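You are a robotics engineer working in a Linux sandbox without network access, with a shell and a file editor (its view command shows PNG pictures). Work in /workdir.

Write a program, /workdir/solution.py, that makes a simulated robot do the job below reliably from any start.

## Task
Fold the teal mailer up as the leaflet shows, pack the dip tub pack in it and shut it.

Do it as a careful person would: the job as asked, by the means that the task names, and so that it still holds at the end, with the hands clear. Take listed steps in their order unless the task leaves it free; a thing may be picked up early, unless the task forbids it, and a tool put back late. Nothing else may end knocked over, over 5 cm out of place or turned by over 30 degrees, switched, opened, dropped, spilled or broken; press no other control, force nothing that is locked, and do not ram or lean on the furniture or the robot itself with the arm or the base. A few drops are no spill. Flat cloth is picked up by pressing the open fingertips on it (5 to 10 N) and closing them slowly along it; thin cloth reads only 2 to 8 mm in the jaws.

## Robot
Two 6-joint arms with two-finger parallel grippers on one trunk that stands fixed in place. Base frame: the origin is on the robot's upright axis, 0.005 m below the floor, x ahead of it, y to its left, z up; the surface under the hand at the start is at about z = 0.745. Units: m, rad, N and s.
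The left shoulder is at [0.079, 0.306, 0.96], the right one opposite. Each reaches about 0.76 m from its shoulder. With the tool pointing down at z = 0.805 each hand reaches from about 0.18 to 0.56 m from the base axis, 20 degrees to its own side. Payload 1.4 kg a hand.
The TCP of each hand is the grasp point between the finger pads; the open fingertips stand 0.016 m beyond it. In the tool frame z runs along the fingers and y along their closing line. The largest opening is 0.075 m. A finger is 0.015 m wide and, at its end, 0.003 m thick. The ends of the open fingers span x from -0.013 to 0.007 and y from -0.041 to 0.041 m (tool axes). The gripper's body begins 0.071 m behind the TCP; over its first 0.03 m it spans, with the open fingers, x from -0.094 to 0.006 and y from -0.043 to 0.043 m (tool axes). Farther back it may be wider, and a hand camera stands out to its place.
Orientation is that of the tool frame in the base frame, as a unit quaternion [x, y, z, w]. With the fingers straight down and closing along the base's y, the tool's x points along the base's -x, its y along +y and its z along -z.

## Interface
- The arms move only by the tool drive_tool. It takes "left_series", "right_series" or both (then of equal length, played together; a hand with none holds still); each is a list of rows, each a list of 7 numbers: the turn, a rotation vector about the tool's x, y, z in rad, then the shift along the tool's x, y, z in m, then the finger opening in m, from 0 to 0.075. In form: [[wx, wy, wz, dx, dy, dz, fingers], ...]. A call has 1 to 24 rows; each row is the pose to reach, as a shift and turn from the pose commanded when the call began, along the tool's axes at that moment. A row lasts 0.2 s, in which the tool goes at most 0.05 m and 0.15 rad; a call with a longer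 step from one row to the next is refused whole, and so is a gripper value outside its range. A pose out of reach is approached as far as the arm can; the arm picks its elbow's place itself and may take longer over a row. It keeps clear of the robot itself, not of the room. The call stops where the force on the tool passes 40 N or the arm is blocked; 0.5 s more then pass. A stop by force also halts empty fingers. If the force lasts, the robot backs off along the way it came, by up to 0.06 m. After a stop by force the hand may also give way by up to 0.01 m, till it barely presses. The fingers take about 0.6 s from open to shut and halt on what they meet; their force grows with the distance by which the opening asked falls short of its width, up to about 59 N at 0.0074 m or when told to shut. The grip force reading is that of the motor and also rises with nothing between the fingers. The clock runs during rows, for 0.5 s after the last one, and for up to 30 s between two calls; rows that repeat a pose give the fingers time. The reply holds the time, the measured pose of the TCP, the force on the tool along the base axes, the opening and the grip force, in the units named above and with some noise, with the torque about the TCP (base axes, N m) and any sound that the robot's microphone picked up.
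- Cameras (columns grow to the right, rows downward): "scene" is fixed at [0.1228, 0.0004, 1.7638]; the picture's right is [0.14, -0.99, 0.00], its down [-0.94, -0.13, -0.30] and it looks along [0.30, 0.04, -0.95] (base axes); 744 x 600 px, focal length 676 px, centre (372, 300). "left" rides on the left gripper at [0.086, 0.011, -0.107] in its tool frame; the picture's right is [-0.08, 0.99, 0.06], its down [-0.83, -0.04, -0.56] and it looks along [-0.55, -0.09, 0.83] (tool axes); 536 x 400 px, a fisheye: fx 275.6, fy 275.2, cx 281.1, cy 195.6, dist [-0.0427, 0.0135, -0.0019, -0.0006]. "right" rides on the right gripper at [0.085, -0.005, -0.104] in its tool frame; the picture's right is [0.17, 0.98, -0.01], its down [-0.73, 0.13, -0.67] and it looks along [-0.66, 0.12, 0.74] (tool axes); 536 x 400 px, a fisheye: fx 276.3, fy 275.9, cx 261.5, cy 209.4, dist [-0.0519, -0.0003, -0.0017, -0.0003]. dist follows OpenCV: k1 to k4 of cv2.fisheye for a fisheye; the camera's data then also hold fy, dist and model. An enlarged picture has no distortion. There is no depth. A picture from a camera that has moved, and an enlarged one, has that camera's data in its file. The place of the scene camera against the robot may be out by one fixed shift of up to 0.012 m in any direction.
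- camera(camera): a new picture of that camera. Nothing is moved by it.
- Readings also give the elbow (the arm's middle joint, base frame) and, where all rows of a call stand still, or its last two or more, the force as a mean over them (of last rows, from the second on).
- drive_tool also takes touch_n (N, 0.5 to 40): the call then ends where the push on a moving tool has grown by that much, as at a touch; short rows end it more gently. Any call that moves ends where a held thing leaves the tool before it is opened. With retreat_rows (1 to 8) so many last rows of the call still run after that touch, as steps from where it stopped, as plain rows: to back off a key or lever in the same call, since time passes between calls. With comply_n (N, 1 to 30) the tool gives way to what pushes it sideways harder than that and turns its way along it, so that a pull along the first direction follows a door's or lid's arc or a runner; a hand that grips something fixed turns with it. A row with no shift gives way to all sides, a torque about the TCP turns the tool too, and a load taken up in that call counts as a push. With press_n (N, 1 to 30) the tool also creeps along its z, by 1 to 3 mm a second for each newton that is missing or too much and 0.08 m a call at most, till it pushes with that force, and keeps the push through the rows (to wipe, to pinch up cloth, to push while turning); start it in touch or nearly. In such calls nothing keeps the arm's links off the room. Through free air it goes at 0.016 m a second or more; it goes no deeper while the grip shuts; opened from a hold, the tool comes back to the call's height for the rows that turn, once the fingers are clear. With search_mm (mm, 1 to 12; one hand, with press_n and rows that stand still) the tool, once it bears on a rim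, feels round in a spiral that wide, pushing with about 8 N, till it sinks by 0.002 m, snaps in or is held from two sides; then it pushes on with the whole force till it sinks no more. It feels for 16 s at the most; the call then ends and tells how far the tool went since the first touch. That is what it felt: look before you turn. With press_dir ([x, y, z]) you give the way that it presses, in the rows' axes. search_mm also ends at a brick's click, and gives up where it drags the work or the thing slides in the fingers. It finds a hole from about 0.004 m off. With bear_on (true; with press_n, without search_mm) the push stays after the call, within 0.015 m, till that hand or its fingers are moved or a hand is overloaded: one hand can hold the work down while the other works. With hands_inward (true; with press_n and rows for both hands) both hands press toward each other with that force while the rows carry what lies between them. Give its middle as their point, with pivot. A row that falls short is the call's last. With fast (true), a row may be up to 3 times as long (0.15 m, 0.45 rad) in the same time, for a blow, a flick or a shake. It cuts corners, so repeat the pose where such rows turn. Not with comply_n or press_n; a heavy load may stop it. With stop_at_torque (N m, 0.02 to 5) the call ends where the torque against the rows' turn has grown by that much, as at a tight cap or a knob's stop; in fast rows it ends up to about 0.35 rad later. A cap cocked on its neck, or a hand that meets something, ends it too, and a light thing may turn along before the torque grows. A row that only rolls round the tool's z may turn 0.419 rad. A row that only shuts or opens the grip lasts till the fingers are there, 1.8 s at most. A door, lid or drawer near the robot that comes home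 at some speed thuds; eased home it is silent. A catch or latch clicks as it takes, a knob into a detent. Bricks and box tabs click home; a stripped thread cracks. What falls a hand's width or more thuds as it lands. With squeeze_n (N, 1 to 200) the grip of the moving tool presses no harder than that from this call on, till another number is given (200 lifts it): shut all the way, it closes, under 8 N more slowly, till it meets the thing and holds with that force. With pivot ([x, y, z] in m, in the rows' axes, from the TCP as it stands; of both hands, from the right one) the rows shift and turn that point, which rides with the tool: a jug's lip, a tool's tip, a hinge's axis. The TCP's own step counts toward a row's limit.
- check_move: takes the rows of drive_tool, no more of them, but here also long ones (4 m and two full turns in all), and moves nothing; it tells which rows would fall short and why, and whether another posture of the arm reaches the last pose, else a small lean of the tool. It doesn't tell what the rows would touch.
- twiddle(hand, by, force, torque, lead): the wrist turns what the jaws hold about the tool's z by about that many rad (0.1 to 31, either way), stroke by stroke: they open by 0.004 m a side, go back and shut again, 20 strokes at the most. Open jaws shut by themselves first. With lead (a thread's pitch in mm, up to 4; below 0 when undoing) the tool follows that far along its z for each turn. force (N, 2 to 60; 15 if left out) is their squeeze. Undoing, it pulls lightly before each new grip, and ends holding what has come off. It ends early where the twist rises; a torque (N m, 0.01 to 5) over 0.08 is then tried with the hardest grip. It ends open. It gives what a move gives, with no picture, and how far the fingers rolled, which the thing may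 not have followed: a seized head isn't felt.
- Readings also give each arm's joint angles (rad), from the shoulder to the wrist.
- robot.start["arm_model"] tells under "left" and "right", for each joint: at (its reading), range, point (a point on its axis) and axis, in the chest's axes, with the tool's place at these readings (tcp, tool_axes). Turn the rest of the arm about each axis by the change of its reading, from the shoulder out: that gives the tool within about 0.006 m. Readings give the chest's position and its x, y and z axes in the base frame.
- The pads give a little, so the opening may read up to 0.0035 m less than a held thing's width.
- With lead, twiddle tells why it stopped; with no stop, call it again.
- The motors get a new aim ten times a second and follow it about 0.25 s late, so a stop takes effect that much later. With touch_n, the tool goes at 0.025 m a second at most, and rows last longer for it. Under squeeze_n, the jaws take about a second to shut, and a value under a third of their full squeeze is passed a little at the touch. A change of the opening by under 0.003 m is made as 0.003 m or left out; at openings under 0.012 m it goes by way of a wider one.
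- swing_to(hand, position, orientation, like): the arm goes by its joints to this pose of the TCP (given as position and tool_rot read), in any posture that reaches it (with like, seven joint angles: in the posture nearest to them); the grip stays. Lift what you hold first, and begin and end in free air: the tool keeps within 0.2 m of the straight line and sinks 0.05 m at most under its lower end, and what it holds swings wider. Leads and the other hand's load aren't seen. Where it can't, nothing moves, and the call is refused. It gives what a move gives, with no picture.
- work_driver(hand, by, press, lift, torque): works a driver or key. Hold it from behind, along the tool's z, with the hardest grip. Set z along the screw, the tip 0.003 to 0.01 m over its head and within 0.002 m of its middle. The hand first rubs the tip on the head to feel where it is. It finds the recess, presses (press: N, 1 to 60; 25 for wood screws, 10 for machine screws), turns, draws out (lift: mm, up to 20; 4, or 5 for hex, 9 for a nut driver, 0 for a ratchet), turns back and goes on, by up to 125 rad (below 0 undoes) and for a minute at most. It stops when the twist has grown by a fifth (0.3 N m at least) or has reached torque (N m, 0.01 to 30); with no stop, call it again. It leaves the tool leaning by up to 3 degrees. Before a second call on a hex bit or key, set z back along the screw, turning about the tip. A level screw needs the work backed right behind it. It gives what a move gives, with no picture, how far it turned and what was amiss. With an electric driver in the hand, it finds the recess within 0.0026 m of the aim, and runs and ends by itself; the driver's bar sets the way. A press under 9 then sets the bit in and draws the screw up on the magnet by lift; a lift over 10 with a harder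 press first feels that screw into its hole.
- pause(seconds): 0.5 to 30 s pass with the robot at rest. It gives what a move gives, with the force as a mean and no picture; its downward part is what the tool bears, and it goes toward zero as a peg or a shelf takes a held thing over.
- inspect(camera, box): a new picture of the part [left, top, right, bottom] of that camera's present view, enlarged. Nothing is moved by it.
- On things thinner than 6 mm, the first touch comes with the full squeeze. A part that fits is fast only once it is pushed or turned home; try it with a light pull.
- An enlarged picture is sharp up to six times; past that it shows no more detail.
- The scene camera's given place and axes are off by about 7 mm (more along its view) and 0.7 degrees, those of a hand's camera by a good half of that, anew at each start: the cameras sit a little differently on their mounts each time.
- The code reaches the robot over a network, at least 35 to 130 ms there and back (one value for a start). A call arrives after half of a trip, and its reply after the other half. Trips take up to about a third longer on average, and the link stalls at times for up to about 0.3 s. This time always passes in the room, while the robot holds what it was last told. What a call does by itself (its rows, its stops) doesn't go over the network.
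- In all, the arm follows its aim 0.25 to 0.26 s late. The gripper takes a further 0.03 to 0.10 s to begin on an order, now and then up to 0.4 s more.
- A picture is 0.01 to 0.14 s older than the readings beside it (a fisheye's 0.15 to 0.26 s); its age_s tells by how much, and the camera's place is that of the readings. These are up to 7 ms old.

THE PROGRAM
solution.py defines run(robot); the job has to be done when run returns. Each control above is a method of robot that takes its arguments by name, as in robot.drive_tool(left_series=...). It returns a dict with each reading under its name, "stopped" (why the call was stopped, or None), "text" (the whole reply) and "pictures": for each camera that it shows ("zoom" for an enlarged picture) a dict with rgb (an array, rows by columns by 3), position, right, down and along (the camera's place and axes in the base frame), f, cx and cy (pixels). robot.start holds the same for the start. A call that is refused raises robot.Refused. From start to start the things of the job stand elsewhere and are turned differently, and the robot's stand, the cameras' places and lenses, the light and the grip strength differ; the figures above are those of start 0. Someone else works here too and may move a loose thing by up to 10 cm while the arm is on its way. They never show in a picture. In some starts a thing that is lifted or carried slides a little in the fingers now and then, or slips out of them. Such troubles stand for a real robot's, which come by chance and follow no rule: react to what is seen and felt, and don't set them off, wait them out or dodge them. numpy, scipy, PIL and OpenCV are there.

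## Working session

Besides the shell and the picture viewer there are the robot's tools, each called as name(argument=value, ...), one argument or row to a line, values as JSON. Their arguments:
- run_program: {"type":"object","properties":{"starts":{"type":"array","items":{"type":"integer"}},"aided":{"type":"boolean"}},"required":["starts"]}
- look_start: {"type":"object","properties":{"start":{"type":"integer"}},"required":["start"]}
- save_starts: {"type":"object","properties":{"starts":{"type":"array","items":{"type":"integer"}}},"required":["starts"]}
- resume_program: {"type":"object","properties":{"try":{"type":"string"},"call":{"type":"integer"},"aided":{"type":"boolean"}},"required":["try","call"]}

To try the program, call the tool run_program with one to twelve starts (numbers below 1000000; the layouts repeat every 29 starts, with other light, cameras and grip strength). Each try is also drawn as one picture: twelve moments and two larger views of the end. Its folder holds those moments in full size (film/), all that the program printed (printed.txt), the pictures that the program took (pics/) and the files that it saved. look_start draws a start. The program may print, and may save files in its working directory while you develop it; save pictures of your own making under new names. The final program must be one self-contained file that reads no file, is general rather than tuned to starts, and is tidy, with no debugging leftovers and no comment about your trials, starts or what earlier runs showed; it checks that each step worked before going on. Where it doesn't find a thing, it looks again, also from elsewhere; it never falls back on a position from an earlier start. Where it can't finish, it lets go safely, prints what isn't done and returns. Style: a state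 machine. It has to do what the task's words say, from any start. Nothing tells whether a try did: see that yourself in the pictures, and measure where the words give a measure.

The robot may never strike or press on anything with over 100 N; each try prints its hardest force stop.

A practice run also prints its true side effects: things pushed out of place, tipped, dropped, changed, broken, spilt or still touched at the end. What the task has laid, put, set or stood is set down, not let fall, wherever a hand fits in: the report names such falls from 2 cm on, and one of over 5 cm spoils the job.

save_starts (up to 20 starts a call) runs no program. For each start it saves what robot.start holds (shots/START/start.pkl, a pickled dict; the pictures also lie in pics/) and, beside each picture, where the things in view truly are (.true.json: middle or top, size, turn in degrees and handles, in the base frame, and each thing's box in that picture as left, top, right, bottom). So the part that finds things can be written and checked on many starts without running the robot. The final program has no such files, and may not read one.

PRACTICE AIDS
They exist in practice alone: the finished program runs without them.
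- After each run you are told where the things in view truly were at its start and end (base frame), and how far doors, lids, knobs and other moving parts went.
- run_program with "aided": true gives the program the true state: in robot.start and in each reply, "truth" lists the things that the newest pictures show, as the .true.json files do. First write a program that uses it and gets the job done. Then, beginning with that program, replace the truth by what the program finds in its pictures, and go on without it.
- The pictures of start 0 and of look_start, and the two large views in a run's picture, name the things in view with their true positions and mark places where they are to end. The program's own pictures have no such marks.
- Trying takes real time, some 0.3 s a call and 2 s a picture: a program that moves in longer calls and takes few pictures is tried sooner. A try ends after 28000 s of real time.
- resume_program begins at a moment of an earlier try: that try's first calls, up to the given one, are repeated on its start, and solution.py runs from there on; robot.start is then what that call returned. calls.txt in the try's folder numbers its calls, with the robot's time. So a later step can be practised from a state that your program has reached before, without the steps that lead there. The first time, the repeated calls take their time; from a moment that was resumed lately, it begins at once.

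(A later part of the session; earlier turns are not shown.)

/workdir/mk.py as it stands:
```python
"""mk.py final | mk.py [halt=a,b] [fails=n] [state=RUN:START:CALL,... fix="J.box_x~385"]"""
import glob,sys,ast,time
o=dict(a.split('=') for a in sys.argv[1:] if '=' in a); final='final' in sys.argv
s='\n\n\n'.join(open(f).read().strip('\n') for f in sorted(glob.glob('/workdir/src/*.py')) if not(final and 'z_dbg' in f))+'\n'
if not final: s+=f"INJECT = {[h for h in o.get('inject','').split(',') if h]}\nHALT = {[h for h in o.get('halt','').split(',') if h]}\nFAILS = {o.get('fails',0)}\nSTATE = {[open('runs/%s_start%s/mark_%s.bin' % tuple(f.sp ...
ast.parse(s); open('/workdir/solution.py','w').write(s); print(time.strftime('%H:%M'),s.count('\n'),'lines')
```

run_program(
  starts=[119,3,8,20],
  aided=true,
)

```text
start 119: the program ran to its end; ended at 181 s after 98 calls; force stops 0; side effects: none; picture: runs/106_start119/film.png
truly, at the start (base frame, m): teal mailer middle [0.477, 0.074, 0.737], turned -62.0 degrees; dip tub pack middle [0.674, -0.263, 0.756], turned -84.0 degrees; teal mailer inside top [0.481, 0.076, 0.739], turned -62.0 degrees; teal mailer left front ear middle [0.342, 0.14, 0.737], turned to -0.0 degrees (shut 90.0, open 0.0); teal mailer front wall middle [0.399, 0.032, 0.737], turned to 0.0 degrees (shut 90.0, open 0.0); teal mailer left outer wall middle [0.414, 0.192, 0.737], turned to -0.0 degrees (shut 90.0, open 0.0); teal mailer left wall top middle [0.397, 0.223, 0.737], turned to 0.0 degrees (shut 90.0, open 0.0); teal mailer left inner wall middle [0.38, 0.254, 0.737], turned to 0.0 degrees (shut 90.0, open 0.0); teal mailer left back ear middle [0.496, 0.224, 0.737], turned to 0.0 degrees (shut 90.0, open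 0.0); teal mailer right front ear middle [0.458, -0.075, 0.737], turned to -0.0 degrees (shut 90.0, open 0.0); teal mailer back wall middle [0.556, 0.117, 0.737], turned to -0.0 degrees (shut 90.0, open 0.0); teal mailer right outer wall middle [0.541, -0.043, 0.737], turned to -0.0 degrees (shut 90.0, open 0.0); teal mailer left lid wing middle [0.58, 0.259, 0.737], turned to 0.0 degrees (shut 90.0, open 0.0); teal mailer right wall top middle [0.558, -0.074, 0.737], turned to 0.0 degrees (shut 90.0, open 0.0); teal mailer right back ear middle [0.613, 0.009, 0.737], turned to 0.0 degrees (shut 90.0, open 0.0); teal mailer lid middle [0.633, 0.159, 0.737], turned to -0.0 degrees (shut 90.0, open 0.0)
truly, at the end (base frame, m): teal mailer middle [0.432, 0.069, 0.737], turned -89.0 degrees; dip tub pack middle [0.557, -0.273, 0.756], turned -85.0 degrees; teal mailer inside top [0.436, 0.069, 0.739], turned -89.0 degrees; teal mailer left inner wall middle [0.429, 0.273, 0.737], turned to -0.0 degrees (shut 90.0, open 0.0); teal mailer left wall top middle [0.429, 0.238, 0.737], turned to 0.1 degrees (shut 90.0, open 0.0); teal mailer left front ear middle [0.342, 0.19, 0.737], turned to 0.0 degrees (shut 90.0, open 0.0); teal mailer left outer wall middle [0.43, 0.202, 0.737], turned to -0.0 degrees (shut 90.0, open 0.0); teal mailer left back ear middle [0.518, 0.193, 0.737], turned to 0.0 degrees (shut 90.0, open 0.0)
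truly, parts that move: teal mailer left front ear turns from 90 (shut) to 0 (open) degrees: -0 at the start, -0 to -0 on the way, 0 at the end; teal mailer front wall turns from 90 (shut) to 0 (open) degrees: 0 at the start, 0 to 0 on the way, 0 at the end; teal mailer left outer wall turns from 90 (shut) to 0 (open) degrees: -0 at the start, -0 to -0 on the way, -0 at the end; teal mailer left wall top turns from 90 (shut) to 0 (open) degrees: 0 at the start, 0 to 0.1 on the way, 0.1 at the end; teal mailer left inner wall turns from 90 (shut) to 0 (open) degrees: 0 at the start, 0 to 0 on the way, -0 at the end; teal mailer left back ear turns from 90 (shut) to 0 (open) degrees: 0 at the start, 0 to 0 on the way, 0 at the end; teal mailer right front ear turns from 90 (shut) to 0 (open) degrees: -0 at the start, -0 to -0 on the way, 0 at the end; teal mailer back wall turns from 90 (shut) to 0 (open) degrees: -0 at the start, -0 to -0 on the way, -0 at the end
HALT fold_back

start 3: the program ran to its end; ended at 145 s after 94 calls; force stops 0; side effects: none; picture: runs/106_start3/film.png
truly, at the start (base frame, m): teal mailer middle [0.477, 0.074, 0.737], turned -62.0 degrees; dip tub pack middle [0.674, -0.263, 0.756], turned -84.0 degrees; teal mailer inside top [0.481, 0.076, 0.739], turned -62.0 degrees; teal mailer left front ear middle [0.342, 0.14, 0.737], turned to -0.0 degrees (shut 90.0, open 0.0); teal mailer left wall top middle [0.397, 0.223, 0.737], turned to 0.0 degrees (shut 90.0, open 0.0); teal mailer left outer wall middle [0.414, 0.192, 0.737], turned to -0.0 degrees (shut 90.0, open 0.0); teal mailer left inner wall middle [0.38, 0.254, 0.737], turned to 0.0 degrees (shut 90.0, open 0.0); teal mailer front wall middle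 [0.399, 0.032, 0.737], turned to 0.0 degrees (shut 90.0, open 0.0); teal mailer left back ear middle [0.496, 0.224, 0.737], turned to 0.0 degrees (shut 90.0, open 0.0); teal mailer back wall middle [0.556, 0.117, 0.737], turned to -0.0 degrees (shut 90.0, open 0.0); teal mailer right front ear middle [0.458, -0.075, 0.737], turned to -0.0 degrees (shut 90.0, open 0.0); teal mailer left lid wing middle [0.58, 0.259, 0.737], turned to 0.0 degrees (shut 90.0, open 0.0); teal mailer right outer wall middle [0.541, -0.043, 0.737], turned to -0.0 degrees (shut 90.0, open 0.0); teal mailer lid middle [0.633, 0.159, 0.737], turned to -0.0 degrees (shut 90.0, open 0.0); teal mailer right wall top middle [0.558, -0.074, 0.737], turned to 0.0 degrees (shut 90.0, open 0.0); teal mailer right back ear middle [0.613, 0.009, 0.737], turned to 0.0 degrees (shut 90.0, open 0.0)
truly, at the end (base frame, m): teal mailer middle [0.43, 0.071, 0.737], turned -90.0 degrees; dip tub pack middle [0.559, -0.269, 0.756], turned -84.0 degrees; teal mailer inside top [0.434, 0.071, 0.739], turned -90.0 degrees; teal mailer left inner wall middle [0.431, 0.275, 0.737], turned to -0.0 degrees (shut 90.0, open 0.0); teal mailer left wall top middle [0.431, 0.24, 0.737], turned to 0.1 degrees (shut 90.0, open 0.0); teal mailer left front ear middle [0.343, 0.193, 0.737], turned to 0.0 degrees (shut 90.0, open 0.0); teal mailer left outer wall middle [0.431, 0.204, 0.737], turned to -0.0 degrees (shut 90.0, open 0.0); teal mailer right inner wall middle [0.429, -0.134, 0.737], turned to -0.0 degrees (shut 90.0, open 0.0); teal mailer left back ear middle [0.518, 0.193, 0.737], turned to 0.0 degrees (shut 90.0, open 0.0); teal mailer right wall top middle [0.429, -0.098, 0.737], turned to -0.0 degrees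 (shut 90.0, open 0.0)
truly, parts that move: teal mailer left front ear turns from 90 (shut) to 0 (open) degrees: -0 at the start, -0 to -0 on the way, 0 at the end; teal mailer left wall top turns from 90 (shut) to 0 (open) degrees: 0 at the start, 0 to 0.1 on the way, 0.1 at the end; teal mailer left outer wall turns from 90 (shut) to 0 (open) degrees: -0 at the start, -0 to -0 on the way, -0 at the end; teal mailer left inner wall turns from 90 (shut) to 0 (open) degrees: 0 at the start, 0 to 0 on the way, -0 at the end; teal mailer front wall turns from 90 (shut) to 0 (open) degrees: 0 at the start, 0 to 0 on the way, 0 at the end; teal mailer left back ear turns from 90 (shut) to 0 (open) degrees: 0 at the start, 0 to 0 on the way, 0 at the end; teal mailer back wall turns from 90 (shut) to 0 (open) degrees: -0 at the start, -0 to -0 on the way, -0 at the end; teal mailer right front ear turns from 90 (shut) to 0 (open) degrees: -0 at the start, -0 to -0 on the way, 0 at the end
HALT fold_back

start 8: the program ran to its end; ended at 191 s after 123 calls; force stops 0; side effects: none; picture: runs/106_start8/film.png
truly, at the start (base frame, m): teal mailer middle [0.461, 0.311, 0.751], turned -121.0 degrees; dip tub pack middle [0.664, -0.042, 0.77], turned 66.0 degrees; teal mailer inside top [0.464, 0.31, 0.753], turned -121.0 degrees; teal mailer right front ear middle [0.337, 0.25, 0.751], turned to -0.0 degrees (shut 90.0, open 0.0); teal mailer front wall middle [0.395, 0.351, 0.751], turned to -0.0 degrees (shut 90.0, open 0.0); teal mailer right outer wall middle [0.397, 0.204, 0.751], turned to -0.0 degrees (shut 90.0, open 0.0); teal mailer right wall top middle [0.382, 0.178, 0.751], turned to 0.0 degrees (shut 90.0, open 0.0); teal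 mailer right inner wall middle [0.367, 0.153, 0.751], turned to 0.0 degrees (shut 90.0, open 0.0); teal mailer left front ear middle [0.456, 0.45, 0.751], turned to -0.0 degrees (shut 90.0, open 0.0); teal mailer right back ear middle [0.467, 0.173, 0.751], turned to 0.0 degrees (shut 90.0, open 0.0); teal mailer back wall middle [0.527, 0.272, 0.751], turned to -0.0 degrees (shut 90.0, open 0.0); teal mailer left outer wall middle [0.525, 0.419, 0.751], turned to -0.0 degrees (shut 90.0, open 0.0); teal mailer left wall top middle [0.541, 0.445, 0.751], turned to 0.0 degrees (shut 90.0, open 0.0); teal mailer right lid wing middle [0.538, 0.143, 0.751], turned to 0.0 degrees (shut 90.0, open 0.0); teal mailer left back ear middle [0.586, 0.373, 0.751], turned to 0.0 degrees (shut 90.0, open 0.0); teal mailer left inner wall middle [0.556, 0.47, 0.751], turned to 0.0 degrees (shut 90.0, open 0.0)
truly, at the end (base frame, m): teal mailer middle [0.42, 0.08, 0.751], turned -90.0 degrees; dip tub pack middle [0.592, -0.233, 0.77], turned 0.0 degrees; teal mailer inside top [0.423, 0.08, 0.753], turned -90.0 degrees; teal mailer left inner wall middle [0.421, 0.264, 0.751], turned to 0.0 degrees (shut 90.0, open 0.0); teal mailer left wall top middle [0.42, 0.234, 0.751], turned to 0.1 degrees (shut 90.0, open 0.0); teal mailer left front ear middle [0.345, 0.196, 0.751], turned to 0.0 degrees (shut 90.0, open 0.0); teal mailer left outer wall middle [0.42, 0.204, 0.751], turned to -0.0 degrees (shut 90.0, open 0.0); teal mailer left back ear middle [0.496, 0.196, 0.751], turned to 0.0 degrees (shut 90.0, open 0.0); teal mailer right inner wall middle [0.419, -0.105, 0.751], turned to -0.1 degrees (shut 90.0, open 0.0); teal mailer front wall middle [0.343, 0.08, 0.751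], turned to 0.0 degrees (shut 90.0, open 0.0)
truly, parts that move: teal mailer right front ear turns from 90 (shut) to 0 (open) degrees: -0 at the start, -0 to -0 on the way, 0 at the end; teal mailer front wall turns from 90 (shut) to 0 (open) degrees: -0 at the start, -0 to -0 on the way, 0 at the end; teal mailer right outer wall turns from 90 (shut) to 0 (open) degrees: -0 at the start, -0 to 0.3 on the way, -0 at the end; teal mailer right wall top turns from 90 (shut) to 0 (open) degrees: 0 at the start, -0.2 to 0.1 on the way, 0.1 at the end; teal mailer right inner wall turns from 90 (shut) to 0 (open) degrees: 0 at the start, -0.3 to 0 on the way, -0.1 at the end; teal mailer left front ear turns from 90 (shut) to 0 (open) degrees: -0 at the start, -0 to -0 on the way, 0 at the end; teal mailer right back ear turns from 90 (shut) to 0 (open) degrees: 0 at the start, 0 to 0 on the way, 0 at the end; teal mailer back wall turns from 90 (shut) to 0 (open) degrees: -0 at the start, -0 to -0 on the way, -0 at the end
HALT fold_back

start 20: the program ran to its end; ended at 165 s after 104 calls; force stops 0; side effects: none; picture: runs/106_start20/film.png
truly, at the start (base frame, m): teal mailer middle [0.47, 0.197, 0.739], turned -97.0 degrees; dip tub pack middle [0.666, -0.025, 0.758], turned 73.0 degrees; teal mailer inside top [0.474, 0.197, 0.741], turned -97.0 degrees; teal mailer front wall middle [0.386, 0.207, 0.739], turned to 0.0 degrees (shut 90.0, open 0.0); teal mailer left front ear middle [0.401, 0.323, 0.739], turned to -0.0 degrees (shut 90.0, open 0.0); teal mailer right front ear middle [0.374, 0.092, 0.739], turned to -0.0 degrees (shut 90.0, open 0.0); teal mailer left outer wall middle [0.485, 0.321, 0.739], turned to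 -0.0 degrees (shut 90.0, open 0.0); teal mailer left wall top middle [0.488, 0.353, 0.739], turned to 0.0 degrees (shut 90.0, open 0.0); teal mailer right outer wall middle [0.456, 0.074, 0.739], turned to -0.0 degrees (shut 90.0, open 0.0); teal mailer left inner wall middle [0.492, 0.384, 0.739], turned to 0.0 degrees (shut 90.0, open 0.0); teal mailer right wall top middle [0.452, 0.042, 0.739], turned to 0.0 degrees (shut 90.0, open 0.0); teal mailer back wall middle [0.555, 0.187, 0.739], turned to -0.0 degrees (shut 90.0, open 0.0); teal mailer left back ear middle [0.567, 0.303, 0.739], turned to 0.0 degrees (shut 90.0, open 0.0); teal mailer right inner wall middle [0.448, 0.01, 0.739], turned to 0.0 degrees (shut 90.0, open 0.0); teal mailer right back ear middle [0.54, 0.072, 0.739], turned to 0.0 degrees (shut 90.0, open 0.0); teal mailer lid middle [0.637, 0.178, 0.739], turned to -0.0 degrees (shut 90.0, open 0.0)
truly, at the end (base frame, m): teal mailer middle [0.44, 0.096, 0.74], turned -90.0 degrees; dip tub pack middle [0.602, -0.236, 0.758], turned 0.0 degrees; teal mailer inside top [0.444, 0.096, 0.741], turned -90.0 degrees; teal mailer left inner wall middle [0.439, 0.285, 0.74], turned to 0.0 degrees (shut 90.0, open 0.0); teal mailer left wall top middle [0.439, 0.253, 0.74], turned to 0.1 degrees (shut 90.0, open 0.0); teal mailer left front ear middle [0.355, 0.212, 0.74], turned to 0.0 degrees (shut 90.0, open 0.0); teal mailer left outer wall middle [0.439, 0.221, 0.74], turned to -0.0 degrees (shut 90.0, open 0.0); teal mailer left back ear middle [0.522, 0.213, 0.74], turned to 0.0 degrees (shut 90.0, open 0.0); teal mailer front wall middle [0.355, 0.096, 0.74], turned to 0.0 degrees (shut 90.0, open 0.0)
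truly, parts that move: teal mailer front wall turns from 90 (shut) to 0 (open) degrees: 0 at the start, 0 to 0 on the way, 0 at the end; teal mailer left front ear turns from 90 (shut) to 0 (open) degrees: -0 at the start, -0 to -0 on the way, 0 at the end; teal mailer right front ear turns from 90 (shut) to 0 (open) degrees: -0 at the start, -0 to -0 on the way, 0 at the end; teal mailer left outer wall turns from 90 (shut) to 0 (open) degrees: -0 at the start, -0 to -0 on the way, -0 at the end; teal mailer left wall top turns from 90 (shut) to 0 (open) degrees: 0 at the start, 0 to 0.1 on the way, 0.1 at the end; teal mailer right outer wall turns from 90 (shut) to 0 (open) degrees: -0 at the start, -0 to -0 on the way, -0 at the end; teal mailer left inner wall turns from 90 (shut) to 0 (open) degrees: 0 at the start, 0 to 0 on the way, 0 at the end; teal mailer right wall top turns from 90 (shut) to 0 (open) degrees: 0 at the start, 0 to 0.1 on the way, 0.1 at the end
HALT fold_back
```

```bash
cd /workdir && python3 mk.py final && awk 'length>120' solution.py | wc -l && wc -l solution.py && grep -n -i -E 'dbg|debug|truth|halt' solution.py | head; cp solution.py final_c.py; cp -r src old_src_107; diff final_b.py final_c.py
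```

```text
12:23 1970 lines
0
1970 solution.py
115a116
> LEAST_BEND = (-0.25, 0.35)                          # of shoulder and elbow; a straight elbow can bend the wrong way
166c167
<         self.low[1] = max(self.low[1], -0.25)
---
>         self.low[1:3] = np.maximum(self.low[1:3], LEAST_BEND)
1524a1526,1528
>     def to_shoulder(self, place):
>         return self.hands.arms['right'].points[0, :2] - place[:2]
> 
1526c1530
<         lean = np.interp(np.linalg.norm(place[:2] - self.hands.arms['right'].points[0, :2]), (470, 560), (20, 35))
---
>         lean = np.interp(np.linalg.norm(self.to_shoulder(place)), (470, 560), (20, 35))
1544a1549,1569
>     def is_far(self, place):
>         """Whether the arm is too short to grasp the pack well at that place."""
>         return np.linalg.norm(self.to_shoulder(place)) > 510 and self.handier(place)[0] > 20
> 
>     def draw_pack(self):
>         """Slide the pack toward the right shoulder with a fingertip on its middle lid."""
>         go, (x, y) = partial(self.hands.move, 'right'), self.to_shoulder(self.pack)
>         frame = self.place(*self.pack[:2], np.degrees(np.arctan2(y, x)))
> 
>         def touch(way, up=0, force=0):
>             return frame([way - 8, 0, 41 + up], down(45), 0, force * vec(0.4 * (way > 0), 0, -1), firm=LOOSE)
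> 
>         go(touch(0, 60), by_joints=True)
>         go(touch(0, 14), step=12)
>         go(touch(0, 0, 1), touch(0, 0, 4), step=4)
>         self.require(self.hands.arms['right'].lag()[2] < 14, 'the fingers miss the pack')
>         go(touch(5, 0, 4), touch(120, 0, 4), step=6)
>         self.hands.settle('right')
>         go(Goal(), touch(120, 60))
>         self.look_around()
> 
1806a1832
>     DRAW_PACK = 'slide the pack into reach'
1838a1865,1866
>         if self.is_far(self.pack):
>             return (State.DRAW_PACK,)
1863a1892,1893
>         if self.is_far(self.pack):
>             return (State.DRAW_PACK,)
```

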